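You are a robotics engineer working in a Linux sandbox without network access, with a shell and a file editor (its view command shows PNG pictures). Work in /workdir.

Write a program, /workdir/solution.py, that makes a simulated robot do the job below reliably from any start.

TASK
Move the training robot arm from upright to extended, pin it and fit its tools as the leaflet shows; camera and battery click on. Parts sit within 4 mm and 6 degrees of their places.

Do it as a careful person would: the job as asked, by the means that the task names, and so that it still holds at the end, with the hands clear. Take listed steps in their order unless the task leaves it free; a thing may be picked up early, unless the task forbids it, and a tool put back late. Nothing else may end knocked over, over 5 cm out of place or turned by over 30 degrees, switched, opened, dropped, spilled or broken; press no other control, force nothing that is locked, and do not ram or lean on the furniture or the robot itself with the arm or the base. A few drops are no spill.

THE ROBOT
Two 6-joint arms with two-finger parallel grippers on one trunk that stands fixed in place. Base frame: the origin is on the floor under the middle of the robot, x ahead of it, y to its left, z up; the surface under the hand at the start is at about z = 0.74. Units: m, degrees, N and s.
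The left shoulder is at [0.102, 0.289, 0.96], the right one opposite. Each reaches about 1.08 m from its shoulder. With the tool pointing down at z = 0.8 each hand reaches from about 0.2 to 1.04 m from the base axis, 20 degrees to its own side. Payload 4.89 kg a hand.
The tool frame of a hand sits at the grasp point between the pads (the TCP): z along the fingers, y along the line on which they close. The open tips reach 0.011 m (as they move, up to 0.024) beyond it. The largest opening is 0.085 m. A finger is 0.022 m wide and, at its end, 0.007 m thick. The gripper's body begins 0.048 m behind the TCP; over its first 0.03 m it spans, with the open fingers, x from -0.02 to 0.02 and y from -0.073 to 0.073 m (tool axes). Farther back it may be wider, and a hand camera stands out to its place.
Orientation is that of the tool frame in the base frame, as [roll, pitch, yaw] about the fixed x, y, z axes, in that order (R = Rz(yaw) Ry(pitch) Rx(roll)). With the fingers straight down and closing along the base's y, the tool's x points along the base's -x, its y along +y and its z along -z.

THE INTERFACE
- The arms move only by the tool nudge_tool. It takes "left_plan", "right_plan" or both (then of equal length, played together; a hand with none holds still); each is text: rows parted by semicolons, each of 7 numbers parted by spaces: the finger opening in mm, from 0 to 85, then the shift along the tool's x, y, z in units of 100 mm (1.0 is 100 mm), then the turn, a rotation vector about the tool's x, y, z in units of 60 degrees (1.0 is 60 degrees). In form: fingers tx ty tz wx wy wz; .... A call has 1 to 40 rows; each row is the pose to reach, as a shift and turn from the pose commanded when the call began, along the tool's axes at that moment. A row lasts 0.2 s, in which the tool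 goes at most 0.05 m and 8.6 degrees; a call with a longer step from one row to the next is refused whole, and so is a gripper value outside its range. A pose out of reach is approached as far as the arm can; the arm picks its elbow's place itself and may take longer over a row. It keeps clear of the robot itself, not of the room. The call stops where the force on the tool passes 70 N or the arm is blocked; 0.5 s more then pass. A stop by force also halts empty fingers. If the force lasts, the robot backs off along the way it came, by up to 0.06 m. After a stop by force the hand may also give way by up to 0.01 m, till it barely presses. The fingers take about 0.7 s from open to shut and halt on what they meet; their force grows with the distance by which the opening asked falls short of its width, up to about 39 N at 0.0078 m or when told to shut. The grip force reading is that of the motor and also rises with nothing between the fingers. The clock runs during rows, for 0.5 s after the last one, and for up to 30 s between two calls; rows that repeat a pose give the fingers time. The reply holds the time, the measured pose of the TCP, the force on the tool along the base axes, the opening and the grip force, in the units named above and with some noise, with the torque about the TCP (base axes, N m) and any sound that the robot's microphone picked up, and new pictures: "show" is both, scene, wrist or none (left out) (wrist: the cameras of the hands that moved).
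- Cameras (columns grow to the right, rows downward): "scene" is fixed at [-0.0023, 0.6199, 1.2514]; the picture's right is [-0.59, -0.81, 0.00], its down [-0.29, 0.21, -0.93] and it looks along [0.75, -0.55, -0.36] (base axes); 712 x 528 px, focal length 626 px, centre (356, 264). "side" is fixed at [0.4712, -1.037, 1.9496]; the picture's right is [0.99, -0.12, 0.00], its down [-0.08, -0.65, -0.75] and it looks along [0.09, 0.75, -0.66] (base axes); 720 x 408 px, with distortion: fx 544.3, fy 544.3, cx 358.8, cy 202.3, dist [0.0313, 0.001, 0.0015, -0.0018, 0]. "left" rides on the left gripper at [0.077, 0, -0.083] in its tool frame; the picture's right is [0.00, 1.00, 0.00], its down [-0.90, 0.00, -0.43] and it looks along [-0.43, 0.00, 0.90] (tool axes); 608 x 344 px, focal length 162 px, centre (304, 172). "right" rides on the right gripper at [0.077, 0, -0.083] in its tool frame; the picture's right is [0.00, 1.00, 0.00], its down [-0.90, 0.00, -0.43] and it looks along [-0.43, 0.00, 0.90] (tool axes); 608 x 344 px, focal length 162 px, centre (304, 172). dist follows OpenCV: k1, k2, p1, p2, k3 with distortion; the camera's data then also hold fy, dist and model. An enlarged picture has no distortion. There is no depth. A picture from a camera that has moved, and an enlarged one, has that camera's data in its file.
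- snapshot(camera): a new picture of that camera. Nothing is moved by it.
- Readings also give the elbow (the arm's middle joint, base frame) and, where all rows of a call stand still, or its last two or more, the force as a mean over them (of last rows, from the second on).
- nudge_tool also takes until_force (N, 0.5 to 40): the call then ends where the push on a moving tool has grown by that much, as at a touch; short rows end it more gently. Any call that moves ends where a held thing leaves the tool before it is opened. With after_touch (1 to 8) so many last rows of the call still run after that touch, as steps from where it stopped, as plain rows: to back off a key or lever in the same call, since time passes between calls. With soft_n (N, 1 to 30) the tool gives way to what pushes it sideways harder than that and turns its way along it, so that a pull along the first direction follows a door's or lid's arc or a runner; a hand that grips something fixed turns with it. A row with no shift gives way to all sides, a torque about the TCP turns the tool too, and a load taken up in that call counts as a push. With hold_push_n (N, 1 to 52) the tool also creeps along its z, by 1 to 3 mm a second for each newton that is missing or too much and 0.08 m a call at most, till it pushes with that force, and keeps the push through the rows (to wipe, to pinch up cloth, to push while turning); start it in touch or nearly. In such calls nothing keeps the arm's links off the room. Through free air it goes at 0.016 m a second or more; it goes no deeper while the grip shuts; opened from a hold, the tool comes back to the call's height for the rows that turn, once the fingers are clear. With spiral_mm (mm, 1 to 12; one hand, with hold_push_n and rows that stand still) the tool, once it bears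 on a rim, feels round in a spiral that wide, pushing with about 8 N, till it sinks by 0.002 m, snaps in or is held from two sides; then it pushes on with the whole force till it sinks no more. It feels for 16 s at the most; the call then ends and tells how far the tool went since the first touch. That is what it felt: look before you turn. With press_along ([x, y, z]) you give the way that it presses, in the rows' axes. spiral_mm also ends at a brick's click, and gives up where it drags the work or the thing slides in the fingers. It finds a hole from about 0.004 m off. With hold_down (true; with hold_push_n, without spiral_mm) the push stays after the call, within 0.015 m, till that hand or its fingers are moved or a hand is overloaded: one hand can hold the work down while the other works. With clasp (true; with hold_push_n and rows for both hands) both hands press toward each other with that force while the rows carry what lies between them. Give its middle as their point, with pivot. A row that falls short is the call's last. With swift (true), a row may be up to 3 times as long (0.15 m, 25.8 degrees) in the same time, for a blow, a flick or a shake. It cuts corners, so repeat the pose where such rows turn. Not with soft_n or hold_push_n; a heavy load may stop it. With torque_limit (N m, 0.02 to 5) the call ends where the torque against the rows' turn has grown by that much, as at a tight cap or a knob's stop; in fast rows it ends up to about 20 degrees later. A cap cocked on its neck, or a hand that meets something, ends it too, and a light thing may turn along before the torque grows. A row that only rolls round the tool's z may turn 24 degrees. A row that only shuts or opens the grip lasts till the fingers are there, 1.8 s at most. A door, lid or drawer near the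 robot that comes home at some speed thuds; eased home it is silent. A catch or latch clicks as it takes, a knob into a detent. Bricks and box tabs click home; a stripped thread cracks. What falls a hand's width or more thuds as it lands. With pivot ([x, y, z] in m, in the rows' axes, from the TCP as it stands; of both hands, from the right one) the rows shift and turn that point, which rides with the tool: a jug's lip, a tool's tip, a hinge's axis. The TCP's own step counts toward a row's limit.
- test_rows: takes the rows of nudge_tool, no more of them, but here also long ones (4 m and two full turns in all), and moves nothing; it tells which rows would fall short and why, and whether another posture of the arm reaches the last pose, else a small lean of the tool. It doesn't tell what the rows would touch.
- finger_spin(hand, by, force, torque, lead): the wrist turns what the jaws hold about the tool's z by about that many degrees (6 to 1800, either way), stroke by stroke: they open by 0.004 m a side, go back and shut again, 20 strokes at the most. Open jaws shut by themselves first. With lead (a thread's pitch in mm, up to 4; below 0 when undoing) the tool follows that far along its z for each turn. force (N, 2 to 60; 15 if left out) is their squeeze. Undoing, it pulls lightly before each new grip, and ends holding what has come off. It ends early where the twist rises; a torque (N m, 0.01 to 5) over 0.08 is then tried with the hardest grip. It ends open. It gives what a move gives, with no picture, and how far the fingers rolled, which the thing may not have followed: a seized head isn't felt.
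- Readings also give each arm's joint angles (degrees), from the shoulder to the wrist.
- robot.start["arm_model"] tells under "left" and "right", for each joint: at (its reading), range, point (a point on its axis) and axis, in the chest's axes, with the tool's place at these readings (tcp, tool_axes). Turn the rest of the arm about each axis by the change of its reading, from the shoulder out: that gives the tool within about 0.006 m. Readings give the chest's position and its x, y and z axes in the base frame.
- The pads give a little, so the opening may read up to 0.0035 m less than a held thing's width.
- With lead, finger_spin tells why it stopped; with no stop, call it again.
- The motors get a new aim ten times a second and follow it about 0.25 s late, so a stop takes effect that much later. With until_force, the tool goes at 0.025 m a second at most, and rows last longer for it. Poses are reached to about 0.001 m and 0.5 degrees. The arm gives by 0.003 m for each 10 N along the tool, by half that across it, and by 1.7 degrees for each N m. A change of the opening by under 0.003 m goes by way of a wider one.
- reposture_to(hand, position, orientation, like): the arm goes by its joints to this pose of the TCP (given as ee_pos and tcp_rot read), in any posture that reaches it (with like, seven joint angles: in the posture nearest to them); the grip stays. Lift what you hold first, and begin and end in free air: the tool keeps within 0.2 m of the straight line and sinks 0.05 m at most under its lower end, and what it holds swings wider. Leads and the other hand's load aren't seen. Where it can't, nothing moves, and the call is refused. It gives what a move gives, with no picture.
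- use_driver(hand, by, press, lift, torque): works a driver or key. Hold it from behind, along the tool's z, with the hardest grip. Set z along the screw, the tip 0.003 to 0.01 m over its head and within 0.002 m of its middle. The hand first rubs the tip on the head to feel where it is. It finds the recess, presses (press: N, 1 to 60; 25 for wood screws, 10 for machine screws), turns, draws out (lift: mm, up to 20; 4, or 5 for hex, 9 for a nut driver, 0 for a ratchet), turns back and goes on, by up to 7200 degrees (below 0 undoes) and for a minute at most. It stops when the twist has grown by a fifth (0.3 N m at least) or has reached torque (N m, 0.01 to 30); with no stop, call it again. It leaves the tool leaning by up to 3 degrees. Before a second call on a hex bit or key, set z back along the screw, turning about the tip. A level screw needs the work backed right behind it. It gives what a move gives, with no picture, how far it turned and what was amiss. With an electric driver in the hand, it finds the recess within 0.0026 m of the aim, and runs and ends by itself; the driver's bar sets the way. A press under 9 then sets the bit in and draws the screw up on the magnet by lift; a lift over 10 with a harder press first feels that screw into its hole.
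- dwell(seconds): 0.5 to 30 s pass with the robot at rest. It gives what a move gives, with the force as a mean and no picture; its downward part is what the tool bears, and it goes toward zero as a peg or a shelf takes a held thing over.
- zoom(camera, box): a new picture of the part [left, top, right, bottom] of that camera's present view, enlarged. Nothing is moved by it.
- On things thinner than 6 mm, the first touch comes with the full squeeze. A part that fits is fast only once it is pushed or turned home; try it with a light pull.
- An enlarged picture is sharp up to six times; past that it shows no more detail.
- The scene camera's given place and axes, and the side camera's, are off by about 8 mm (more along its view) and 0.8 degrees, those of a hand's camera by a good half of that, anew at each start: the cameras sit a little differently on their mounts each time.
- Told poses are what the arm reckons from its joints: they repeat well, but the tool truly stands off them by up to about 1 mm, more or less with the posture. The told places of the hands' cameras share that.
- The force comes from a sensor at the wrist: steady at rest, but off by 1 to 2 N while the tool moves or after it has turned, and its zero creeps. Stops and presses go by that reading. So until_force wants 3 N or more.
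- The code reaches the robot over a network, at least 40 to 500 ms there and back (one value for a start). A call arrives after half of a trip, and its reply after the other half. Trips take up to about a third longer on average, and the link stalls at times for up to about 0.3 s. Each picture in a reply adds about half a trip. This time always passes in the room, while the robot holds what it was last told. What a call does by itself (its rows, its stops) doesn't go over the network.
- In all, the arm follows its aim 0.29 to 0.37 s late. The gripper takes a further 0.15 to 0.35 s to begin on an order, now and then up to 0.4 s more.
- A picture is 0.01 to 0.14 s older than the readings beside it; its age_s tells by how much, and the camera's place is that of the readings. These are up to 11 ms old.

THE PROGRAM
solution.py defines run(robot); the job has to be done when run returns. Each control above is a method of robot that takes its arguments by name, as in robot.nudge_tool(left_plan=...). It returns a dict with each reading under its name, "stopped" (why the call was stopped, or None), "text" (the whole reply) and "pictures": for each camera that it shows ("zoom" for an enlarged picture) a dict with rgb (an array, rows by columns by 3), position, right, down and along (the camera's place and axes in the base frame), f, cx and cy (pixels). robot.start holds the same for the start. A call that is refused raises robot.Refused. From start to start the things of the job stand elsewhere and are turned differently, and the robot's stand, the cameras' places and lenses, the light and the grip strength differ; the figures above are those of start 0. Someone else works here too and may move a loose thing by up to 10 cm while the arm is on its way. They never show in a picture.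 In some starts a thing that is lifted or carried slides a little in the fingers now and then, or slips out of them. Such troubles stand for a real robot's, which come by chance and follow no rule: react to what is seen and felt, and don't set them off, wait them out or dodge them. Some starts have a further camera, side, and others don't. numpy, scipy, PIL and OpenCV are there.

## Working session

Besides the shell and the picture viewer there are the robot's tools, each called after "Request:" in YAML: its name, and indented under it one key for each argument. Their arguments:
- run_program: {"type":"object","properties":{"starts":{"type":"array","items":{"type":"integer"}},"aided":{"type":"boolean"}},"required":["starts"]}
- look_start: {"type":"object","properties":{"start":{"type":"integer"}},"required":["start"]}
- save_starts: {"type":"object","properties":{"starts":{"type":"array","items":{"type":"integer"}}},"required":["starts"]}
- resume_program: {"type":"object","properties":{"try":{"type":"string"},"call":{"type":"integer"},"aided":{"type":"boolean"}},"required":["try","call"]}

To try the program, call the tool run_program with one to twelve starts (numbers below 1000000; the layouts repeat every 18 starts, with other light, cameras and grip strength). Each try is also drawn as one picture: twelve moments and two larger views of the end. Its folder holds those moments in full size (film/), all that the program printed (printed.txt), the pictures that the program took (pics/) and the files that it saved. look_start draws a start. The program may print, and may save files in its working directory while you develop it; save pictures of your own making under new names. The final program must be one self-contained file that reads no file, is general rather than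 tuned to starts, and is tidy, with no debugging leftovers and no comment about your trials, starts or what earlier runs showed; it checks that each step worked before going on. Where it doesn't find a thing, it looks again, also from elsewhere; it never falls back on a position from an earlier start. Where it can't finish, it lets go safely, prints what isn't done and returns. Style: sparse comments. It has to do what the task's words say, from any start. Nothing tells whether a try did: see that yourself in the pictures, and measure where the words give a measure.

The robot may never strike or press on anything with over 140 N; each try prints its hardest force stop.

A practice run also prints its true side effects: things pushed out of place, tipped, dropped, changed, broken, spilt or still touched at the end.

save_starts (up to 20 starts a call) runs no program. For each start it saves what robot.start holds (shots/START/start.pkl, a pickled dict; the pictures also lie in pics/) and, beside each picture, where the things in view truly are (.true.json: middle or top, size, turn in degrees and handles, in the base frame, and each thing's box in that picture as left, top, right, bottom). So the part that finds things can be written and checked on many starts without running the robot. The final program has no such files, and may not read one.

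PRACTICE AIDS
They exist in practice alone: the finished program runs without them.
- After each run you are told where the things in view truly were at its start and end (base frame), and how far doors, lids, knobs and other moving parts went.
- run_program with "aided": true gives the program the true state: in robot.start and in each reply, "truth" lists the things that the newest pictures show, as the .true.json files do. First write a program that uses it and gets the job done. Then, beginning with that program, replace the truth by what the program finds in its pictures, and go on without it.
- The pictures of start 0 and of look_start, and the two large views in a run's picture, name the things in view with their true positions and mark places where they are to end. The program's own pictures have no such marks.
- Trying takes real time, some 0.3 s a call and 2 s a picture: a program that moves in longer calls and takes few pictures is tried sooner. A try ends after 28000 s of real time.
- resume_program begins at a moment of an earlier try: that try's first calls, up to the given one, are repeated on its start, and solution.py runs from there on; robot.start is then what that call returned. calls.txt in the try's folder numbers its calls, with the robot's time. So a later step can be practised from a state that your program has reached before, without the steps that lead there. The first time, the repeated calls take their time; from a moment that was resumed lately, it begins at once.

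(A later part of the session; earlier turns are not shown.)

View /workdir/pics/a.png

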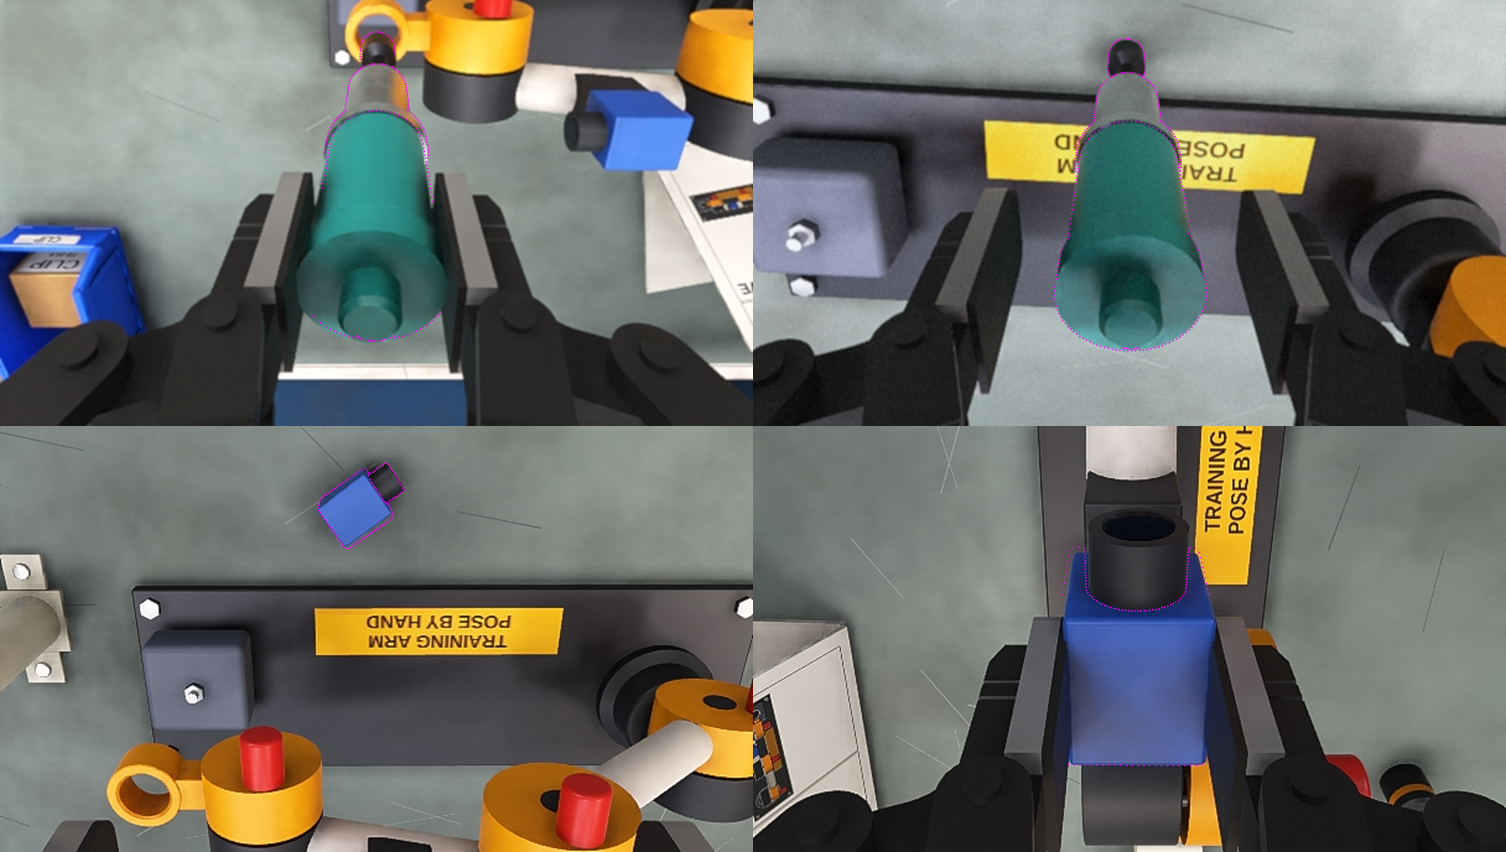

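```bash
cd /workdir && ls && wc -l src/*.py dev.py && cat src/a_model.py
```

```text
__pycache__
dev.py
e1.py
e2.py
e3.py
e4.py
e5.py
e6.py
ed.py
geo.py
k0.npy
m1.py
m2.py
m3.py
main.py
meas.py
mk.sh
mont.py
pics
replay.py
resume.py
runs
shots
solution.py
src
start0
t1.py
t2.py
t3.py
t4.py
t5.py
t6.py
top.py
tr.py
xlib.py
  358 src/a_model.py
  289 src/b_vision.py
  198 src/c_motion.py
  175 src/d_place.py
  344 src/e_job.py
  136 dev.py
 1500 total
"""Extends the training arm, pins its joints and fits camera, nutrunner and battery.

Lengths are in mm, angles in degrees, poses are 4x4 matrices. The station frame lies on the
table under the model's shoulder: x along the joint axes, away from the robot, and z up.
"""
import copy
import functools
import itertools
from collections import namedtuple

import cv2
import numpy as np
from scipy import ndimage
from scipy.spatial import ConvexHull
from scipy.spatial.transform import Rotation

X, Y, Z = np.eye(3)
norm = np.linalg.norm


class Trouble(Exception):
    """A step didn't work."""


class Slipped(Trouble):
    """The held part has left the fingers."""


# ---------------------------------------------------------------- poses

def shift(*offset):
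    pose = np.eye(4)
    pose[:3, 3] = np.ravel(offset)
    return pose


def turn(axis, degrees=1.0):
    pose = np.eye(4)
    pose[:3, :3] = cv2.Rodrigues(np.radians(degrees) * np.asarray(axis, float))[0]
    return pose


def twist(six):
    return shift(six[:3]) @ turn(six[3:])


def inverse(pose):
    back = np.eye(4)
    back[:3, :3] = pose[:3, :3].T
    back[:3, 3] = -pose[:3, 3] @ pose[:3, :3]
    return back


def apply(pose, points):
    return np.asarray(points, float) @ pose[:3, :3].T + pose[:3, 3]


def rotation_vector(pose):
    return Rotation.from_matrix(pose[:3, :3]).as_rotvec(degrees=True)


def distance(a, b):
    return norm(a[:3, 3] - b[:3, 3])


def swing(a, b):
    return np.degrees(np.arccos(np.clip((np.sum(a[:3, :3] * b[:3, :3]) - 1) / 2, -1, 1)))


def angle(u, v):
    return np.degrees(np.arccos(np.clip(u @ v, -1, 1)))


def unit(v):
    return v / np.maximum(norm(v, axis=-1, keepdims=True), 1e-9)


def tipping(u, v):
    """The shortest turn from direction u to direction v, as a rotation vector."""
    return unit(np.cross(u, v)) * angle(u, v)


def pointing(yaw=0, tilt=0):
    """Fingers down, then tilted forward and turned about the vertical."""
    return turn(Z, yaw) @ turn(Y, 180 - tilt)


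# ---------------------------------------------------------------- shapes

class Solid:
    """A convex body, for drawing, hiding and keeping clear of."""

    def __init__(self, colour, points, is_round=False):
        self.colour, self.is_round = colour, is_round
        low, high = points.min(0), points.max(0)
        self.half = (high - low) / 2
        self.pose = shift((high + low) / 2)
        self.points = points - self.pose[:3, 3]
        self.radius = norm(self.points, axis=1).max()
        self.planes = np.unique(ConvexHull(self.points).equations.round(5), axis=0)
        self.padding = 0

    def at(self, pose, padding=None):
        moved = copy.copy(self)
        moved.pose = pose @ self.pose
        if padding is not None:
            moved.padding = padding
        return moved


def placed(solids, pose, padding=None):
    return [solid.at(pose, padding) for solid in solids]


def box(colour, x, y, z, bevel=0.0):
    corners = np.array(list(itertools.product(x, y, z)), float)
    inward = np.sign(corners.mean(0) - corners) * bevel
    return Solid(colour, np.vstack([corners + inward * (1 - axis) for axis in (X, Y, Z)]))


def lathe(colour, *profile):
    """A round body about z, from pairs of height and radius."""
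    t = np.linspace(0, 2 * np.pi, 48, endpoint=False)
    rings = [np.c_[r * np.cos(t), r * np.sin(t), np.full_like(t, z)] for z, r in profile]
    return Solid(colour, np.vstack(rings), is_round=True)


def cast(origin, rays, solids):
    """Index of the first solid on each ray (-1 for none), and its distance."""
    first, depth = np.full(len(rays), -1), np.full(len(rays), np.inf)
    for i, solid in enumerate(solids):
        towards = solid.pose[:3, 3] - origin
        near = np.flatnonzero(towards @ towards - (rays @ towards) ** 2 < solid.radius ** 2)
        if not len(near):
            continue
        normals = solid.planes[:, :3] @ solid.pose[:3, :3].T
        rate = rays[near] @ normals.T + 1e-12
        reach = (normals @ towards - solid.planes[:, 3]) / rate
        enter = np.where(rate < 0, reach, -np.inf).max(1)
        leave = np.where(rate > 0, reach, np.inf).min(1)
        hit = (enter > 0) & (enter < leave) & (enter < depth[near])
        first[near[hit]], depth[near[hit]] = i, enter[hit]
    return first, depth


def colours_of(solids):
    return np.array([solid.colour for solid in solids] + ['none'])


class Obstacles:
    def __init__(self, solids):
        self.back = np.array([inverse(s.pose)[:3] for s in solids])
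        self.half = np.array([s.half for s in solids])[:, :, None]
        self.round = np.array([s.is_round for s in solids])
        self.padding = np.array([s.padding for s in solids])

    def gaps(self, balls):
        """For each solid, its distance from the nearest of the balls (x, y, z, radius)."""
        local = self.back[:, :, :3] @ balls[:, :3].T + self.back[:, :, 3:]
        out = np.abs(local) - self.half
        out[self.round, 0] = norm(local[self.round, :2], axis=1) - self.half[self.round, 0]
        out[self.round, 1] = -np.inf
        apart = norm(np.maximum(out, 0), axis=1) + np.minimum(out.max(1), 0)
        return (apart - balls[:, 3]).min(1) - self.padding


def carry_balls(pose, balls):
    return np.c_[apply(pose, balls[:, :3]), balls[:, 3]]


def lowest(balls):
    return np.min(balls[:, 2] - balls[:, 3])


# ---------------------------------------------------------------- the station

TABLE_HEIGHT = 740
TABLE_X, TABLE_Y = (-260, 440), (-750, 550)
PLATE_X, PLATE_Y, PLATE_TOP = (-51, 72), (-320, 55), 10
JOINTS = ('shoulder', 'elbow', 'wrist')
EXTENDED = (50, 55, 75)


def link_frames(angles):
    frames, pose = [], np.eye(4)
    for length, bend in zip((85, 140, 130), angles):
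        pose = pose @ shift(0, 0, length) @ turn(X, bend)
        frames.append(pose)
    return frames


def hub(radius):
    return placed([lathe('orange', (-13, radius), (13, radius)),
                   lathe('dark', (-13.8, 8), (-13, 8))], turn(Y, 90))


def hub_back(radius):
    return lathe('dark', (15, radius), (41, radius)).at(turn(Y, 90))


SHOULDER, ELBOW, WRIST = link_frames(EXTENDED)
LINK_MARKS = (
    hub(31) + placed(hub(31), shift(0, 0, 140)),
    placed(hub(27), shift(0, 0, 130)),
    [lathe('orange', (-9.5, 16.5), (9.5, 16.5)).at(shift(0, 52, 0))])
LINK_BODIES = (
    [lathe('white', (25, 11), (115, 11))],
    [hub_back(31), hub_back(27).at(shift(0, 0, 130)),
     lathe('white', (25, 11), (110, 11)).at(shift(28, 0, 0)),
     box('dark', (16, 40), (-184, -158), (160, 183)).at(inverse(ELBOW)),
     box('steel', (22.5, 33.5), (-176.5, -165.5), (183, 191)).at(inverse(ELBOW))],
    [box('orange', (-8, 8), (24, 39), (-8.5, 8.5))])
LABEL = box('orange', (-40, -10), (-215, -65), (10.2, 10.5))
FIXTURES = [
    box('table', TABLE_X, TABLE_Y, (-40, 0)),
    box('dark', PLATE_X, PLATE_Y, (0, PLATE_TOP)),
    lathe('dark', (10, 40), (20, 40)).at(shift(20, 0, 0)),
    lathe('dark', (20, 32), (54, 32)).at(shift(20, 0, 0)),
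    hub_back(31).at(shift(0, 0, 85)),
    box('mixed', (-29, 29), (-315, -255), (10, 43)),
    box('white', (-20, 20), (97, 233), (0, 50)),
    box('white', (-10, 10), (75, 255), (0, 6)),
    box('white', (-68, 8), (-400, -380), (0, 6)),
    box('mixed', (438, 500), (-800, 600), (0, 620)),
    box('mixed', (228, 430), (-677, -533), (0, 90))]
TUBE_POSE = shift(-30, -390, 0)
TUBE = lathe('white', (0, 17), (95, 17)).at(TUBE_POSE)
TUBE_MOUTH = lathe('mixed', (95, 12.5), (95.1, 12.5)).at(TUBE_POSE)

# The leaflet's frame lies in the middle of its lower edge.
SHEET = turn(Y, 29)
LEAFLET = [box('mixed', (-2, 6), (-215, 215), (0, 310)).at(SHEET),
           box('mixed', (70, 190), (-210, 210), (0, 110))]
ROBOT_STAND = [box('dark', (-120, 170), (-560, 560), (600, 805)),
               lathe('dark', (800, 70), (1800, 70))]


# ---------------------------------------------------------------- the parts
# A part's z axis points out of its seat.

Grip = namedtuple('Grip', 'point across width depth cost')
Seat = namedtuple('Seat', 'pose entry out', defaults=(0, Z))


class Part:
    def __init__(self, name, solids, grips, rests, is_round=True, clicks=False, padding=4):
        self.name, self.solids, self.grips = name, solids, grips
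        self.is_round, self.clicks, self.padding = is_round, clicks, padding
        self.colours = [c for c in dict.fromkeys(s.colour for s in solids) if c != 'steel']
        self.points = np.vstack([apply(s.pose, s.points) for s in solids])
        self.mark = solids[0].pose[:3, 3]
        self.balls = np.pad(self.points[::3], ((0, 0), (0, 1)))
        self.middle = (self.points.min(0) + self.points.max(0)) / 2
        self.radius = norm(self.points - self.middle, axis=1).max()
        self.rests = [shift(0, 0, -apply(r, self.points)[:, 2].min()) @ r for r in rests]
        self.pose = None
        self.seat = None
        self.fallen = False
        self.fitted = False

    def centre(self, pose=None):
        return apply(self.pose if pose is None else pose, self.middle)

    def spins(self):
        return [turn(Z, a) for a in (range(0, 360, 15) if self.is_round else [0])]

    def offset(self, pose, other):
        """Distance and turn between two poses of the part."""
        turned = angle(pose[:3, 2], other[:3, 2]) if self.is_round else swing(pose, other)
        return norm(self.centre(pose) - self.centre(other)), turned


UPRIGHT, LYING, UPSIDE_DOWN = np.eye(4), turn(Y, -90), turn(Y, 180)


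def lock_pin():
    return Part(
        'pin',
        [lathe('red', (0, 8.3), (0.8, 9), (20.6, 9), (22, 7.8)),
         lathe('steel', (-38, 1.6), (-34, 3.85), (0, 3.85))],
        [Grip((0, 0, 15.8), 0, 18, 10, 0), Grip((0, 0, 15.8), 0, 18, 4, 1.5)],
        [LYING, UPSIDE_DOWN], padding=1)


def vision_camera():
    return Part(
        'camera',
        [box('blue', (-16, 16), (-13, 13), (0, 28), bevel=0.9),
         lathe('dark', (16, 9), (28, 9)).at(shift(0, 0, 16) @ turn(Y, 90))],
        [Grip(point, across + flip, width, depth, cost + extra)
         for point, across, width, cost in (((0, 0, 16), 0, 26, 0), ((6, 0, 16), 90, 44, 4))
         for depth, extra in ((10, 0), (3, 1.5)) for flip in (0, 180)],
        [UPRIGHT, LYING, turn(Y, 90), turn(X, 90), turn(X, -90), UPSIDE_DOWN],
        is_round=False, clicks=True)


def nutrunner():
    return Part(
        'nutrunner',
        [lathe('teal', (94, 13.8), (136, 13.8)), lathe('teal', (136, 15), (144, 15)),
         lathe('teal', (144, 6), (151, 6), (152, 5)), lathe('steel', (90, 15), (94, 15)),
         lathe('steel', (42, 6), (50, 11), (90, 11)), lathe('dark', (19, 4), (42, 4)),
         lathe('dark', (0, 7.4), (0.7, 7.9), (16, 7.9), (19, 4))],
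        [Grip((0, 0, 126), 0, 30, 10, 0), Grip((0, 0, 114), 0, 28, 5, 1.5)],
        [UPRIGHT, LYING], padding=10)


def battery():
    return Part(
        'battery',
        [lathe('dark', (0, 14.2), (0.8, 15), (18, 15)), lathe('orange', (18, 15.05), (23, 15.05)),
         lathe('dark', (23, 15), (29, 15), (31, 13))],
        [Grip((0, 0, 16), 0, 30, 10, 0), Grip((0, 0, 16), 0, 30, 4, 1.5)],
        [UPRIGHT, LYING, UPSIDE_DOWN], clicks=True)


PIN_RACK = [Seat(shift(-20.7, y, 33.4) @ turn(Y, -91.7), 38, -X) for y in (115, 165, 215)]
PIN_HOLES = [Seat(shift(frame[:3, 3] + apply(turn(X, bearing), (-13, radius, 0))) @ LYING, 38, -X)
             for frame, radius, bearing in ((SHOULDER, 21, 30), (ELBOW, 21, 85), (WRIST, 17.5, 80))]
CAMERA_SEAT = Seat(shift(28, -171, 183) @ turn(Z, -90), 8)
RING_SEAT = Seat(shift(0, -284.8, 61), 90)
BATTERY_SEAT = Seat(RING_SEAT.pose @ shift(0, 0, 144), 8)
TUBE_SEAT = Seat(TUBE_POSE @ shift(0, 0, 5), 90)


# ---------------------------------------------------------------- the gripper

def tip_reach(opening):
    """How far the fingertips stand beyond the TCP."""
    return np.sqrt(57.15 ** 2 - (opening / 2 - 5.1) ** 2) - 32.4


@functools.cache
def gripper_solids(opening):
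    """What the gripper hides from its own camera."""
    y, tip = opening / 2, tip_reach(opening)
    finger = [box('gripper', (-12, 12), (y - 0.4, y + 9), (tip - 40, tip + 1)),
              box('gripper', (-12, 12), (y + 6, y + 17), (tip - 45, tip - 2)),
              box('gripper', (-21, 21), (y + 1, y + 38), (tip - 110, tip - 43)),
              box('gripper', (-21, 21), (-7, 12), (-5, 60)).at(
                  shift(0, 13, -83) @ turn(X, -np.degrees(np.arcsin((y - 5.1) / 57.15))))]
    return finger + placed(finger, turn(Z, 180)) + [lathe('gripper', (-160, 40), (-68, 40))]


@functools.cache
def gripper_balls(opening):
    """Balls that cover the gripper, its camera and a margin."""
    y, tip = opening / 2, tip_reach(opening)
    finger = [(x, y + d, tip - 0.5, 0.5) for x in (-10.5, 0, 10.5) for d in (0.5, 6.5)]
    finger += [(x, y + 3.7, tip - up, 3.7) for x in (-7.3, 7.3) for up in (5, 12, 20, 28, 36)]
    finger += [(x, y + 8, tip - up, 7) for x in (-3, 3) for up in (16, 28, 40)]
    finger += [(x, side, tip - up, 13) for x in (-8, 8) for side, up in
               ((y + 10, 56), (y + 21, 63), (y / 2 + 37, 80), (52 + y / 8, 98), (18, 92))]
    body = [(0, 0, -108, 44), (0, 0, -140, 44), (0, 0, -175, 46), (-46, 0, -118, 28),
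            (55, 0, -112, 20), (84, 0, -95, 28)]
    return np.array(finger + [(x, -side, z, r) for x, side, z, r in finger] + body)
```

```bash
cd /workdir && cat src/b_vision.py
```

```text
# ---------------------------------------------------------------- seeing

TABLE_COLOUR = np.array([132, 144, 137])


class Eye:
    """What has been learnt about one camera: its colour cast and how it sits on its mount."""

    def __init__(self):
        self.gain = np.ones(3)
        self.mount = np.zeros(6)


class View:
    def __init__(self, picture, eye, gripper=()):
        self.eye, self.gripper = eye, list(gripper)
        self.f = picture['f']
        self.middle = np.array([picture['cx'], picture['cy']]) - 0.5
        self.raw = np.asarray(picture['rgb'], np.float32)
        self.size = np.array(self.raw.shape[1::-1])
        u, _, vt = np.linalg.svd(np.c_[picture['right'], picture['down'], picture['along']])
        self.told = shift(1000 * np.array(picture['position']))
        self.told[:3, :3] = u @ vt
        self.develop()

    def develop(self):
        self.rgb = cv2.GaussianBlur(self.raw, (0, 0), 0.6) * self.eye.gain.astype(np.float32)
        hue, saturation, value = cv2.split(cv2.cvtColor(self.rgb, cv2.COLOR_RGB2HSV))
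        vivid = (saturation > 0.42) & (saturation * value > 20)
        self.masks = {
            'orange': vivid & (hue > 17) & (hue < 62),
            'red': vivid & ((hue < 14) | (hue > 340)),
            'blue': vivid & (hue > 203) & (hue < 250),
            'teal': vivid & (hue > 152) & (hue < 195),
            'dark': (value < 92) & ~vivid,
            'white': (value > 165) & (saturation < 0.25)}

    def balanced(self, solids):
        """Sets the camera's gains so that the bare table has its usual colour."""
        pixels = np.array(list(itertools.product(*(range(4, n, 12) for n in self.size))))
        scene = solids + self.gripper
        on_table = colours_of(scene)[self.cast(pixels, scene)[0]] == 'table'
        if on_table.sum() > 60:
            self.eye.gain = TABLE_COLOUR / np.percentile(self.read(self.raw, pixels[on_table]), 65, 0)
            self.develop()
        return self

    @property
    def pose(self):
        return self.told @ twist(self.eye.mount)

    def project(self, points, pose=None):
        local = apply(inverse(self.pose if pose is None else pose), points)
        depth = np.maximum(local[..., 2], 1e-3)
        return self.middle + self.f * local[..., :2] / depth[..., None], depth

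    def rays(self, pixels):
        flat = (np.atleast_2d(pixels) - self.middle) / self.f
        return unit(np.c_[flat, np.ones(len(flat))]) @ self.pose[:3, :3].T

    def cast(self, pixels, solids):
        return cast(self.pose[:3, 3], self.rays(pixels), solids)

    def at_height(self, pixel, height):
        origin, ray = self.pose[:3, 3], self.rays(pixel)[0]
        return origin + ray * (height - origin[2]) / min(ray[2], -1e-3)

    def contains(self, pixels, margin=0):
        return np.all((pixels >= margin) & (pixels <= self.size - 1 - margin), axis=-1)

    def read(self, image, pixels):
        index = np.clip(np.round(pixels), 0, self.size - 1).astype(int)
        return image[index[..., 1], index[..., 0]]

    def share(self, colour, points, blur):
        """How much of the colour lies around each point; 0 outside the picture."""
        pixels, _ = self.project(points)
        soft = cv2.GaussianBlur(self.masks[colour].astype(np.float32), (0, 0), blur)
        return self.read(soft, pixels) * self.contains(pixels)

    def sees(self, points, solids):
        points = np.atleast_2d(points)
        pixels, _ = self.project(points)
        _, depth = self.cast(pixels, solids + self.gripper)
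        return self.contains(pixels, 2) & (depth > norm(points - self.pose[:3, 3], axis=1) - 3)


def outline(view, solids, others):
    """Yields for each solid its colour and the visible points of its outline, with normals."""
    scene = solids + others + view.gripper
    colours = colours_of(scene)
    for i, solid in enumerate(solids):
        corners = apply(solid.pose, solid.points)
        pixels, depth = view.project(corners)
        if depth.min() < 15 or not view.contains(pixels).any():
            continue
        ring = ConvexHull(pixels).vertices
        ring = np.r_[ring, ring[0]]
        sides = np.diff(pixels[ring], axis=0)
        length = np.r_[0, np.cumsum(norm(sides, axis=1))]
        stops = np.arange(0.5, length[-1], max(2.0, length[-1] / 120))
        points = np.stack([np.interp(stops, length, c) for c in corners[ring].T], axis=1)
        normals = unit(sides[np.searchsorted(length, stops) - 1])[:, ::-1] * (1, -1)
        pixels, depth = view.project(points)
        inner, _ = view.cast(pixels - 1.2 * normals, scene)
        outer, beside = view.cast(pixels + 2.5 * normals, scene)
        away = norm(points - view.pose[:3, 3], axis=1)
        seen = ((inner == i) & ~np.isin(colours[outer], (solid.colour, 'gripper'))
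                & (beside > away - 3 - 8 * depth / view.f) & view.contains(pixels, 4))
        if seen.any():
            yield solid.colour, points[seen], normals[seen]


def snap_to_edges(view, colour, points, normals, reach):
    """For each outline point, the pixel of the matching edge within reach, and if there is one."""
    pixels, depth = view.project(points)
    span = max(2.0, reach * view.f / depth.mean())
    steps = np.arange(-np.ceil(2 * span) - 5, np.ceil(2 * span) + 6) / 2
    lines = (pixels[:, None] + normals[:, None] * steps[:, None]).astype(np.float32)
    rgb = cv2.remap(view.rgb, lines, None, cv2.INTER_CUBIC, borderMode=cv2.BORDER_REPLICATE)
    strength = norm(rgb[:, 6:-4] - rgb[:, 4:-6], axis=2)
    fits = strength > 4
    if colour == 'dark':
        value = rgb.max(2)
        fits &= (value[:, :-10] < 112) & (value[:, 10:] > 1.3 * value[:, :-10] + 6)
        fits &= value[:, 10:] > 62
    elif colour != 'steel':
        inside = view.read(view.masks[colour], lines)
        fits &= inside[:, :-10] & ~inside[:, 10:]
    fits &= strength >= ndimage.maximum_filter1d(strength, 3, axis=1)
    fits[:, [0, -1]] = False
    steps = steps[5:-5]
    best = (fits * np.sqrt(strength) * np.exp(-(steps / span) ** 2)).argmax(1).clip(1)
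    before, peak, after = (strength[np.arange(len(best)), best + k] for k in (-1, 0, 1))
    fine = 0.25 * (after - before) / np.maximum(2 * peak - before - after, 1e-3)
    return pixels + normals * (steps[best] + fine.clip(-0.5, 0.5))[:, None], fits.any(1)


Sighting = namedtuple('Sighting', 'view solids others')
Fit = namedtuple('Fit', 'pose quality')
MOUNT_SPREAD = np.array([5, 5, 7, 0.5, 0.5, 0.5])


def fit_pose(sightings, pose, spread, frame, reaches=(6, 3, 1.5, 1), eye=None):
    """Moves solids till their outlines lie on the edges in the pictures.

    spread tells how far they may shift along and turn about the axes of frame. With eye, that
    camera's mount is fitted too. The quality is the share of the outline that found its edge.
    """
    rest = inverse(frame) @ pose
    spread = np.array(spread, float) if eye is None else np.r_[spread, MOUNT_SPREAD]
    guess = np.zeros(6) if eye is None else np.r_[np.zeros(6), eye.mount]

    def misses(guess, matches):
        moved, gaps = frame @ twist(guess[:6]) @ rest, []
        for view, points, normals, edges in matches:
            camera = view.pose if eye is None else view.told @ twist(guess[6:])
            pixels, depth = view.project(apply(moved, points), camera)
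            gaps.append(np.sum((pixels - edges) * normals, axis=1) / (0.3 + 0.1 * view.f / depth))
        return np.concatenate(gaps)

    for reach in reaches:
        matches, expected = [], 0
        for view, solids, others in sightings:
            rows = []
            for colour, points, normals in outline(view, placed(solids, pose), others):
                edges, found = snap_to_edges(view, colour, points, normals, reach)
                expected += len(points)
                rows.append(np.c_[apply(inverse(pose), points), normals, edges][found])
            if rows:
                matches.append((view, *np.split(np.vstack(rows), (3, 5), axis=1)))
        if sum(len(match[1]) for match in matches) < 12:
            return Fit(pose, 0.0)
        for _ in range(4):
            miss = misses(guess, matches)
            slope = np.stack([(misses(guess + step, matches) - miss) / 0.01
                              for step in 0.01 * np.eye(len(guess))], axis=1)
            weight = min(1, 15 * len(matches) / len(miss)) / (1 + (miss / (1.5 * reach)) ** 2)
            guess = guess - np.linalg.solve(slope.T * weight @ slope + np.diag(spread ** -2),
                                            slope.T * weight @ miss + guess / spread ** 2)
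        pose = frame @ twist(guess[:6]) @ rest
        if eye is not None:
            eye.mount = guess[6:]
    return Fit(pose, np.sum(np.abs(misses(guess, matches)) < 2) / expected)


class Patch:
    """The piece of a picture around a point, to hold poses of a part against."""

    def __init__(self, view, part, point, others):
        self.view, self.part = view, part
        pixel, depth = view.project(point)
        scale = view.f * norm(point - view.pose[:3, 3]) / depth ** 2
        steps = np.arange(-1.7 * part.radius, 1.7 * part.radius, 1.2 + part.radius / 60) * scale
        grid = pixel + np.stack(np.meshgrid(steps, steps), axis=-1).reshape(-1, 2)
        self.pixels = grid[view.contains(grid)]
        self.origin, self.rays = view.pose[:3, 3], view.rays(self.pixels)
        scene = others + view.gripper
        first, self.depth = cast(self.origin, self.rays, scene)
        behind = colours_of(scene)[first]
        self.seen = {c: view.read(view.masks[c], self.pixels) for c in part.colours}
        self.unexplained = {c: seen & ~np.isin(behind, (c, 'mixed', 'gripper', 'none'))
                            for c, seen in self.seen.items()}

    def compare(self, pose):
        """Overlap of drawn and seen colours, and for each the pixel offset between the two."""
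        first, depth = cast(self.origin, self.rays, placed(self.part.solids, pose))
        colours = colours_of(self.part.solids)[np.where(depth < self.depth + 1, first, -1)]
        overlap, total, offsets = 0.0, 1e-6, []
        for colour, news in self.unexplained.items():
            drawn = colours == colour
            weight = np.sqrt(drawn.sum())
            wrong = (drawn & ~self.seen[colour]).sum()
            overlap += weight * (drawn & news).sum() / max(news.sum() + wrong, 25)
            total += weight
            if drawn.any() and news.any():
                seen = news | drawn & self.seen[colour]
                offsets.append(np.median(self.pixels[seen], 0) - np.median(self.pixels[drawn], 0))
        return overlap / total, offsets

    def slide(self, pose):
        """The pose slid level onto what is seen, with the overlap as its quality."""
        overlap, offsets = self.compare(pose)
        fits, point = [Fit(pose, overlap)], apply(pose, self.part.mark)
        for offset in offsets:
            moved = self.view.at_height(self.view.project(point)[0] + offset, point[2])
            slid = shift(moved - point) @ pose
            fits.append(Fit(slid, self.compare(slid)[0]))
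        return best_first(fits)[0]


def best_first(fits, least=-1.0):
    return sorted((fit for fit in fits if fit.quality > least), key=lambda fit: -fit.quality)


def blobs(view, colours, others):
    """Middle and area of the patches of these colours that the known things don't account for."""
    news = np.zeros(view.size[::-1], bool)
    for colour in colours:
        pixels = np.argwhere(view.masks[colour])
        alike = [solid for solid in others if solid.colour in (colour, 'mixed')] + view.gripper
        known = np.zeros_like(news)
        known[tuple(pixels[view.cast(pixels[:, ::-1], alike)[0] >= 0].T)] = True
        news |= view.masks[colour] & ~ndimage.binary_dilation(known, iterations=2)
    _, _, stats, middles = cv2.connectedComponentsWithStats(
        ndimage.binary_closing(news, iterations=2).astype(np.uint8))
    return sorted(zip(middles[1:], stats[1:, cv2.CC_STAT_AREA]), key=lambda blob: -blob[1])


def find_station(views):
    """A rough pose of the upright model, from its three orange hubs, the label and the pins."""
    grid = np.stack(np.meshgrid(np.arange(250, 1100, 6), np.arange(-900, 900, 6), [TABLE_HEIGHT]),
                    axis=-1).reshape(-1, 3).astype(float)
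    score = np.zeros(len(grid))
    for view in views:
        blur = 10 * view.f / norm(view.pose[:3, 3] - (600, 0, 900))
        hubs, links = (np.sqrt([view.share('orange', grid + h * Z, blur) for h in heights])
                       for heights in ((85, 225, 355), (155, 290)))
        score += np.maximum(hubs.sum(0) - links.sum(0), 0)
    marks = [(-25, y, 10) for y in (-90, -140, -190)], [(-32, y, 33) for y in (115, 165, 215)]
    poses = [shift(spot) @ turn(Z, yaw) for spot in grid[np.argsort(-score)[:12]]
             for yaw in range(-100, 101, 2)]
    total = np.repeat(-np.sort(-score)[:12], 101)
    for view, (colour, points) in itertools.product(views, zip(('orange', 'red'), marks)):
        blur = 10 * view.f / distance(view.pose, poses[0])
        total += view.share(colour, np.array([apply(p, points) for p in poses]), blur).sum(1)
    return poses[total.argmax()] if total.max() > 4 else None


def find_leaflet(views, station):
    """The pose of the leaflet in the station frame, from its white sheet."""
    across, up = np.linspace(-195, 195, 9), np.linspace(15, 288, 6)
    inside = apply(SHEET, [(0, y, z) for y in across for z in up])
    outside = np.vstack([[(-15, y, 0) for y in across],
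                         apply(SHEET, [(0, y, 322) for y in across]),
                         apply(SHEET, [(0, y, z) for y in (-228, 228) for z in up])])
    best = np.array([200, 0, 0])
    for span, step in (((180, 520, 50), (20, 20, 10)), ((20, 20, 10), (5, 5, 2))):
        tries = best + np.array(list(itertools.product(
            *(np.arange(-s, s + 1, d) for s, d in zip(span, step)))))
        poses = np.array([station @ shift(x, y, 0) @ turn(Z, yaw) for x, y, yaw in tries])
        score = 0
        for points, sign in ((inside, 1), (outside, -0.8)):
            world = np.einsum('nij,pj->npi', poses[:, :3, :3], points) + poses[:, None, :3, 3]
            score += sign * sum(view.share('white', world, 1.5).mean(1) for view in views)
        best = tries[score.argmax()]
    return shift(*best[:2], 0) @ turn(Z, best[2])
```

```bash
cd /workdir && cat src/c_motion.py src/d_place.py
```

```text
# ---------------------------------------------------------------- moving

WIDE_OPEN = 85
LINK_RADIUS = 48
SPECK = box('gripper', (0, 0.1), (0, 0.1), (0, 0.1))
Posture = namedtuple('Posture', 'heading roll leeway balls')


class Arm:
    """The kinematics of one of the robot's arms, with the elbow up."""

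    def __init__(self, model, chest):
        joints = apply(chest, 1000 * np.array(model['point']))
        normal, along = np.array([model['axis'][1], model['tool_axes'][2]]) @ chest[:3, :3].T
        self.base = joints[0]
        self.aside = (joints - self.base) @ normal
        flat = joints - self.aside[:, None] * normal
        self.upper, self.fore = norm(flat[3] - flat[1]), norm(flat[4] - flat[3])
        rest = apply(chest, 1000 * np.array(model['tcp'])) - joints[5]
        self.tool, self.wrist = rest @ along, norm(np.cross(rest, along))
        self.ranges = np.array(model['range'])[[0, 1, 3, 4, 6]].T

    def posture(self, pose):
        """Leeway is the least angle left to a joint's end or a singular posture."""
        wrist = apply(pose, (0, 0, -self.tool)) - self.base
        heading = (np.arctan2(wrist[1], wrist[0])
                   - np.arcsin(np.clip(self.aside[6] / norm(wrist[:2]), -1, 1)))
        out, normal = turn(Z, np.degrees(heading))[:3, :2].T
        along = pose[:3, 2]
        link = unit((along @ out) * Z - along[2] * out)
        end = wrist - self.aside[6] * normal - self.wrist * link
        cosine = (end @ end - self.upper ** 2 - self.fore ** 2) / (2 * self.upper * self.fore)
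        bend = np.arccos(np.clip(cosine, -1, 1))
        lean = (np.arctan2(end @ out, end[2])
                - np.arctan2(self.fore * np.sin(bend), self.upper + self.fore * np.cos(bend)))
        pitch = lean + bend + np.arctan2(link[2], link @ out)
        roll = np.arctan2(-link @ pose[:3, 1], -link @ pose[:3, 0])
        angles = np.degrees([heading, lean, bend, pitch, roll])
        leeway = min(*(angles - self.ranges[0]), *(self.ranges[1] - angles),
                     70 - abs(90 - angle(along, normal)))
        elbow = self.upper * (np.sin(lean) * out + np.cos(lean) * Z)
        corners = [point + self.aside[joint] * normal for point, joint in
                   ((elbow / 2, 1), (elbow, 1), (elbow, 3), (end, 3), (end, 6))] + [wrist]
        spine = np.vstack([np.linspace(a, b, count + 1)[1:] for a, b, count in
                           zip(corners, corners[1:], (3, 2, 7, 3, 2))])
        balls = np.c_[spine + self.base, np.full(len(spine), LINK_RADIUS)]
        return Posture(angles[0], angles[-1], leeway, balls)

    def reach(self, point):
        return norm((point - self.base)[:2])

    def coordinates(self, pose):
        """Bearing, reach, height, tilt about x and y, and the yaw as the wrist is wound."""
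        x, y, _ = pose[:3, 3] - self.base
        tilt = tipping(-Z, pose[:3, 2])
        back = (turn(-tilt) @ pose)[:3, 0]
        posture = self.posture(pose)
        wound = posture.heading + posture.roll
        yaw = wound + (np.degrees(np.arctan2(back[1], back[0])) - wound) % 360 - 180
        return np.array([np.degrees(np.arctan2(y, x)), np.hypot(x, y), pose[2, 3], *tilt[:2], yaw])

    def pose_at(self, coordinates):
        bearing, reach, height, *tilt, yaw = coordinates
        place = self.base * (1, 1, 0) + apply(turn(Z, bearing), (reach, 0, height))
        return shift(place) @ turn((*tilt, 0)) @ pointing(yaw)

    def sweep(self, corners):
        """Poses through the corners, given as coordinates, slowing down at each."""
        poses = []
        for a, b in zip(corners, corners[1:]):
            change = b - a
            length = norm([np.radians(change[0]) * max(a[1], b[1]), *change[1:3]])
            rows = max(length / 28, norm(change[3:]) / 5)
            if rows > 0.01:
                shares = (1 - np.cos(np.linspace(0, np.pi, int(rows) + 3)[1:])) / 2
                poses += [self.pose_at(a + share * change) for share in shares]
        return poses


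def between(a, b, step):
    """Poses on the straight way from a to b, without a."""
    count = int(max(distance(a, b) / step, swing(a, b) / 8)) + 1
    way, turning = b[:3, 3] - a[:3, 3], rotation_vector(inverse(a) @ b)
    return [shift(way * share) @ a @ turn(turning * share)
            for share in np.linspace(0, 1, count + 1)[1:]]


def subdivided(poses, step):
    return [pose for a, b in zip(poses, poses[1:]) for pose in between(a, b, step)]


def backed(pose, length):
    return pose @ shift(0, 0, -length)


class Hand:
    def __init__(self, robot, side):
        self.robot, self.side = robot, side
        chest = shift(1000 * np.array(robot.start['chest position']))
        chest[:3, :3] = np.transpose(robot.start['chest axes'])
        self.arm = Arm(robot.start['arm_model'][side], chest)
        self.eye = Eye()
        self.opening = WIDE_OPEN
        self.part = None
        self.grasp = None
        self.heard = ''
        self.note(robot.start)
        self.first_view = self.view(robot.start['pictures'][side])
        self.lens = inverse(self.pose) @ self.first_view.told

    def note(self, reply):
        self.pose = shift(1000 * np.array(reply[self.side + '_ee_pos']))
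        self.pose[:3, :3] = Rotation.from_euler(
            'xyz', reply[self.side + '_tcp_rot'], degrees=True).as_matrix()
        self.gap = 1000 * reply[self.side + '_finger_gap']
        self.force = np.array(reply[self.side + '_ft_force'])
        self.heard += str(reply.get('heard', ''))
        if self.part:
            self.part.pose = self.pose @ self.grasp

    def span(self):
        return int(np.clip(round(self.gap), 0, WIDE_OPEN))

    def balls(self):
        """The gripper and its load, in the tool frame."""
        balls = gripper_balls(self.span())
        return np.vstack([balls, carry_balls(self.grasp, self.part.balls)]) if self.part else balls

    def play(self, poses, **options):
        """One call to the robot. Tells whether it was stopped."""
        steps = [inverse(self.pose) @ pose for pose in poses]
        rows = [(self.opening, *step[:3, 3] / 100, *rotation_vector(step) / 60) for step in steps]
        plan = '; '.join(' '.join(f'{value:.5f}' for value in row) for row in rows)
        try:
            reply = self.robot.nudge_tool(**{self.side + '_plan': plan}, **options)
        except self.robot.Refused as refusal:
            raise Trouble(f'a move was refused: {refusal}') from refusal
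        self.note(reply)
        if self.part and reply['stopped']:
            self.note(self.robot.dwell(seconds=0.6))
        if self.part and self.gap < 5:
            part, self.part = self.part, None
            part.fallen = True
            raise Slipped(f'the {part.name} slipped out of the fingers')
        return bool(reply['stopped'])

    def follow(self, poses, step, **options):
        rows = subdivided([self.pose, *poses], step) + [poses[-1]]
        while rows:
            batch, rows = rows[:40], rows[40:]
            if self.play(batch, **options):
                return True
            if not options and distance(self.pose, batch[-1]) > 10:
                raise Trouble(f'the {self.side} arm fell short')
        return False

    def move(self, *poses, step=45):
        if self.follow(poses, step):
            raise Trouble(f'the {self.side} arm was stopped')

    def settle(self, pose, step=20):
        """Moves to a pose in free air and takes out what error is left."""
        for _ in range(3):
            if distance(self.pose, pose) > 0.25 or swing(self.pose, pose) > 0.25:
                self.move(pose, pose, step=step)

    def feel(self, *poses, force=5, step=3):
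        """Moves till the tool meets that force. Tells whether it did."""
        return self.follow(poses, step, until_force=force)

    def set_fingers(self, opening):
        if opening != self.opening:
            self.opening = opening
            self.play([self.pose] * 3)

    def view(self, picture):
        return View(picture, self.eye, placed(gripper_solids(self.span()), self.pose))

    def snapshot(self):
        return self.view(self.robot.snapshot(camera=self.side)['pictures'][self.side])

    def close_up(self, points, margin):
        whole = self.first_view
        pixels, depth = whole.project(points, self.pose @ self.lens @ twist(self.eye.mount))
        border = margin * whole.f / depth[:, None]
        low, high = (pixels - border).min(0), (pixels + border).max(0)
        size = np.floor(whole.size * np.clip(((high - low) / whole.size).max(), 0.2, 0.95))
        corner = np.clip((low + high - size) // 2, 0, whole.size - size)
        reply = self.robot.zoom(camera=self.side, box=[int(v) for v in (*corner, *corner + size)])
        return self.view(reply['pictures']['zoom'])

    def vantage(self, point, yaw, slant, away):
        """The tool pose from which the camera looks at the point, slanting from the vertical."""
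        squint = min(slant, 22)
        gaze = apply(turn(Y, -squint), away * Z)
        return shift(point) @ pointing(yaw, slant - squint) @ shift(-self.lens[:3, 3] - gaze)


# ---------------------------------------------------------------- the workplace

CROSSING_HEIGHT = TABLE_HEIGHT + 170
HOVER = 70
MAX_TILT = 63
GRIP_ANGLES = (0, -15, 15, -30, 30, -45, 45, -60, 60, -70, 70, -90, 90, -135, 135)
Approach = namedtuple('Approach', 'cost pose opening', defaults=(np.inf, None, None))


class Workplace:
    """What is known of the things on the table, and the free ways between them."""

    def __init__(self, hands, station):
        self.hands, self.station = hands, station
        self.leaflet = []
        self.angles = [0, 0, 0]
        self.parts = []

    def move_station(self, pose):
        change, self.station = pose @ inverse(self.station), pose
        for part in self.parts:
            if part.seat:
                part.pose = change @ part.pose

    def links(self, groups):
        frames = link_frames(self.angles)
        return [solid for solids, frame in zip(groups, frames) for solid in placed(solids, frame)]

    def marks(self):
        return self.links(LINK_MARKS) + [LABEL]

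    def solids(self, *without, marks=True):
        fixed = FIXTURES + [TUBE, TUBE_MOUTH] + self.leaflet + self.links(LINK_BODIES)
        solids = placed(fixed + (self.marks() if marks else []), self.station) + ROBOT_STAND
        for part in self.parts:
            if part.pose is not None and part not in without:
                solids += placed(part.solids, part.pose, 0 if part.seat else part.padding)
        return solids

    def loose_parts(self):
        return [part for part in self.parts if not part.seat
                and not any(hand.part is part for hand in self.hands)]

    def floor(self, point):
        """The height of the table or the base plate under a point; None off the table."""
        x, y, _ = apply(inverse(self.station), point)
        for (x0, x1), (y0, y1), top in ((PLATE_X, PLATE_Y, PLATE_TOP), (TABLE_X, TABLE_Y, 0)):
            if x0 < x < x1 and y0 < y < y1:
                return self.station[2, 3] + top
        return None

    def way_out(self, seat, extra):
        return self.station[:3, :3] @ seat.out * (seat.entry + extra) if seat else extra * Z

    def obstacles(self, hand, *without):
        other, = (h for h in self.hands if h is not hand)
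        gripper = np.array([(0, 0, -40, 80), (30, 0, -110, 85), (0, 0, -180, 50)])
        balls = np.vstack([other.arm.posture(other.pose).balls, carry_balls(other.pose, gripper)])
        arm = [SPECK.at(shift(ball[:3]), ball[3] + 25) for ball in balls]
        return Obstacles(self.solids(hand.part, *without) + arm)

    @staticmethod
    def room(hand, obstacles, poses, balls):
        """How far each obstacle stays from hand and arm in these poses, and the arm's leeway."""
        postures = [hand.arm.posture(pose) for pose in poses]
        swept = [carry_balls(pose, balls) for pose in poses] + [p.balls for p in postures]
        return obstacles.gaps(np.vstack(swept)), min(p.leeway for p in postures)

    def route(self, hand, goal):
        """The poses up and across to a place over the goal, and those down to it."""
        obstacles, balls, arm = self.obstacles(hand), hand.balls(), hand.arm
        at_ends, end_leeway = self.room(hand, obstacles, [hand.pose, goal], balls)
        needed = np.minimum(np.minimum(at_ends - 1, 0.75 * at_ends), 20)
        start, end = arm.coordinates(hand.pose), arm.coordinates(goal)
        level = max(start[2], end[2])
        if norm((goal - hand.pose)[:2, 3]) > 60:
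            level = max(level, *(CROSSING_HEIGHT + pose[2, 3] - lowest(carry_balls(pose, balls))
                                 for pose in (hand.pose, goal)))
        for rise, reach in itertools.product((0, 40, 90, 150, 230), (np.inf, 600, 450, 330)):
            high = [np.r_[c[:2], level + rise, c[3:]] for c in (start, end)]
            drawn_in = [np.r_[c[0], min(c[1], reach), c[2:]] for c in high]
            across, down = arm.sweep([start, high[0], *drawn_in, high[1]]), arm.sweep([high[1], end])
            poses = subdivided([hand.pose, *across, *down, goal], 24)
            gaps, leeway = self.room(hand, obstacles, poses, balls)
            if np.all(gaps > needed) and leeway > min(end_leeway - 1, 6):
                return across, down
        return None

    def approach(self, hand, obstacles, poses, width, way_out, limit=np.inf):
        """The best of these tool poses for taking or leaving a part of that width."""
        def awkwardness(pose):
            tilt = angle(pose[:3, 2], -Z)
            turned = angle(pose[:3, 1], self.station[:3, 1])
            return tilt / 20 + turned / 70 + 8 * abs(pose[2, 1]) if tilt < MAX_TILT else np.inf

        best = Approach()
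        for pose in sorted(poses, key=awkwardness):
            if awkwardness(pose) >= min(best.cost, limit):
                break
            carrying = [shift(share * way_out) @ pose for share in (0, 0.33, 0.67, 1)]
            shut, leeway = self.room(hand, obstacles, carrying, gripper_balls(width))
            if shut.min() < 0.8 or leeway < 10:
                continue
            coming = [backed(pose, length) for length in (0, 12, 25, 45, HOVER)]
            for slack, tightness in ((22, 0), (12, 1), (7, 2.5)):
                gaps, free = self.room(hand, obstacles, coming, gripper_balls(width + slack))
                crowding = np.sort(np.maximum(12 - np.minimum(gaps, shut), 0))[-2:].sum() / 4
                cost = awkwardness(pose) + tightness + crowding + max(30 - leeway, 0) / 8
                if gaps.min() > 0.8 and free > 10 and cost < best.cost:
                    best = Approach(cost, pose, width + slack)
        return best

    def leave(self, hand, obstacles, part, seat, tool, width, limit=np.inf):
        poses = [self.station @ seat.pose @ spin @ tool for spin in part.spins()]
        return self.approach(hand, obstacles, poses, width, self.way_out(seat, 20), limit)

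    def take(self, hand, part, seat, pose=None, without=None):
        """The best way to take a part such that it can be put in the seat, and its width."""
        obstacles, itself = self.obstacles(hand, part, without), Obstacles(part.solids)
        pose = part.pose if pose is None else pose
        best, width = Approach(), None
        for grip, slant in itertools.product(part.grips, GRIP_ANGLES):
            tool = (shift(grip.point) @ pointing(grip.across, slant)
                    @ shift(0, 0, grip.depth - tip_reach(grip.width)))
            if itself.gaps(carry_balls(tool, gripper_balls(grip.width + 7))).min() < 0:
                continue
            start = self.approach(hand, obstacles, [pose @ spin @ tool for spin in part.spins()],
                                  grip.width, self.way_out(part.seat, 10), best.cost - grip.cost)
            cost = grip.cost + start.cost
            if cost < best.cost:
                cost += self.leave(hand, obstacles, part, seat, tool, grip.width,
                                   best.cost - cost).cost
            if cost < best.cost:
                best, width = start._replace(cost=cost), grip.width
        return best, width

    def free_places(self, part):
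        """Seats on the open table, in the part's ways of resting."""
        obstacles = Obstacles([s for s in self.solids(part) if s.colour != 'table'])

        def space(spot):
            return obstacles.gaps(np.array([(*apply(self.station, (*spot, 15)), 0)])).min()

        spots = sorted(itertools.product((-170, -140), range(-440, 100, 60)), key=space)[:-5:-1]
        for rest, spot, yaw in itertools.product(part.rests, spots, (0, 180, 90, -90)):
            attitude = turn(Z, yaw) @ rest
            yield Seat(shift(*spot - part.centre(attitude)[:2], 0) @ attitude)

    def resting_poses(self, part, view, pixel):
        """Poses in which the part could rest where that pixel is, the best match first."""
        table = self.station[2, 3]
        highest = table + apply(part.rests[0], part.mark)[2]
        patch = Patch(view, part, view.at_height(pixel, highest), self.solids(part))
        found = []
        for rest in part.rests if part.fallen else part.rests[:1]:
            yaws = [0] if part.is_round and abs(rest[2, 2]) > 0.9 else range(0, 360, 15)
            for yaw, top in itertools.product(yaws, (table, table + PLATE_TOP)):
                attitude = turn(Z, yaw) @ rest
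                offset = apply(attitude, part.mark)
                spot = view.at_height(pixel, top + offset[2])
                if self.floor(spot) == top:
                    found.append(patch.slide(shift(spot - offset) @ attitude))
        return best_first(found, 0.25)

    def suspects(self, part, view, each=1):
        """Rough poses of what looks like the part in a picture, the best match first."""
        found = []
        for pixel, area in blobs(view, part.colours, self.solids(part))[:25]:
            point = view.at_height(pixel, self.station[2, 3] + 30)
            expected = (part.solids[0].radius * view.f / view.project(point)[1]) ** 2
            if max(0.1 * expected, 5) < area < 20 * expected:
                found += self.resting_poses(part, view, pixel)[:each]
        return best_first(found)
```

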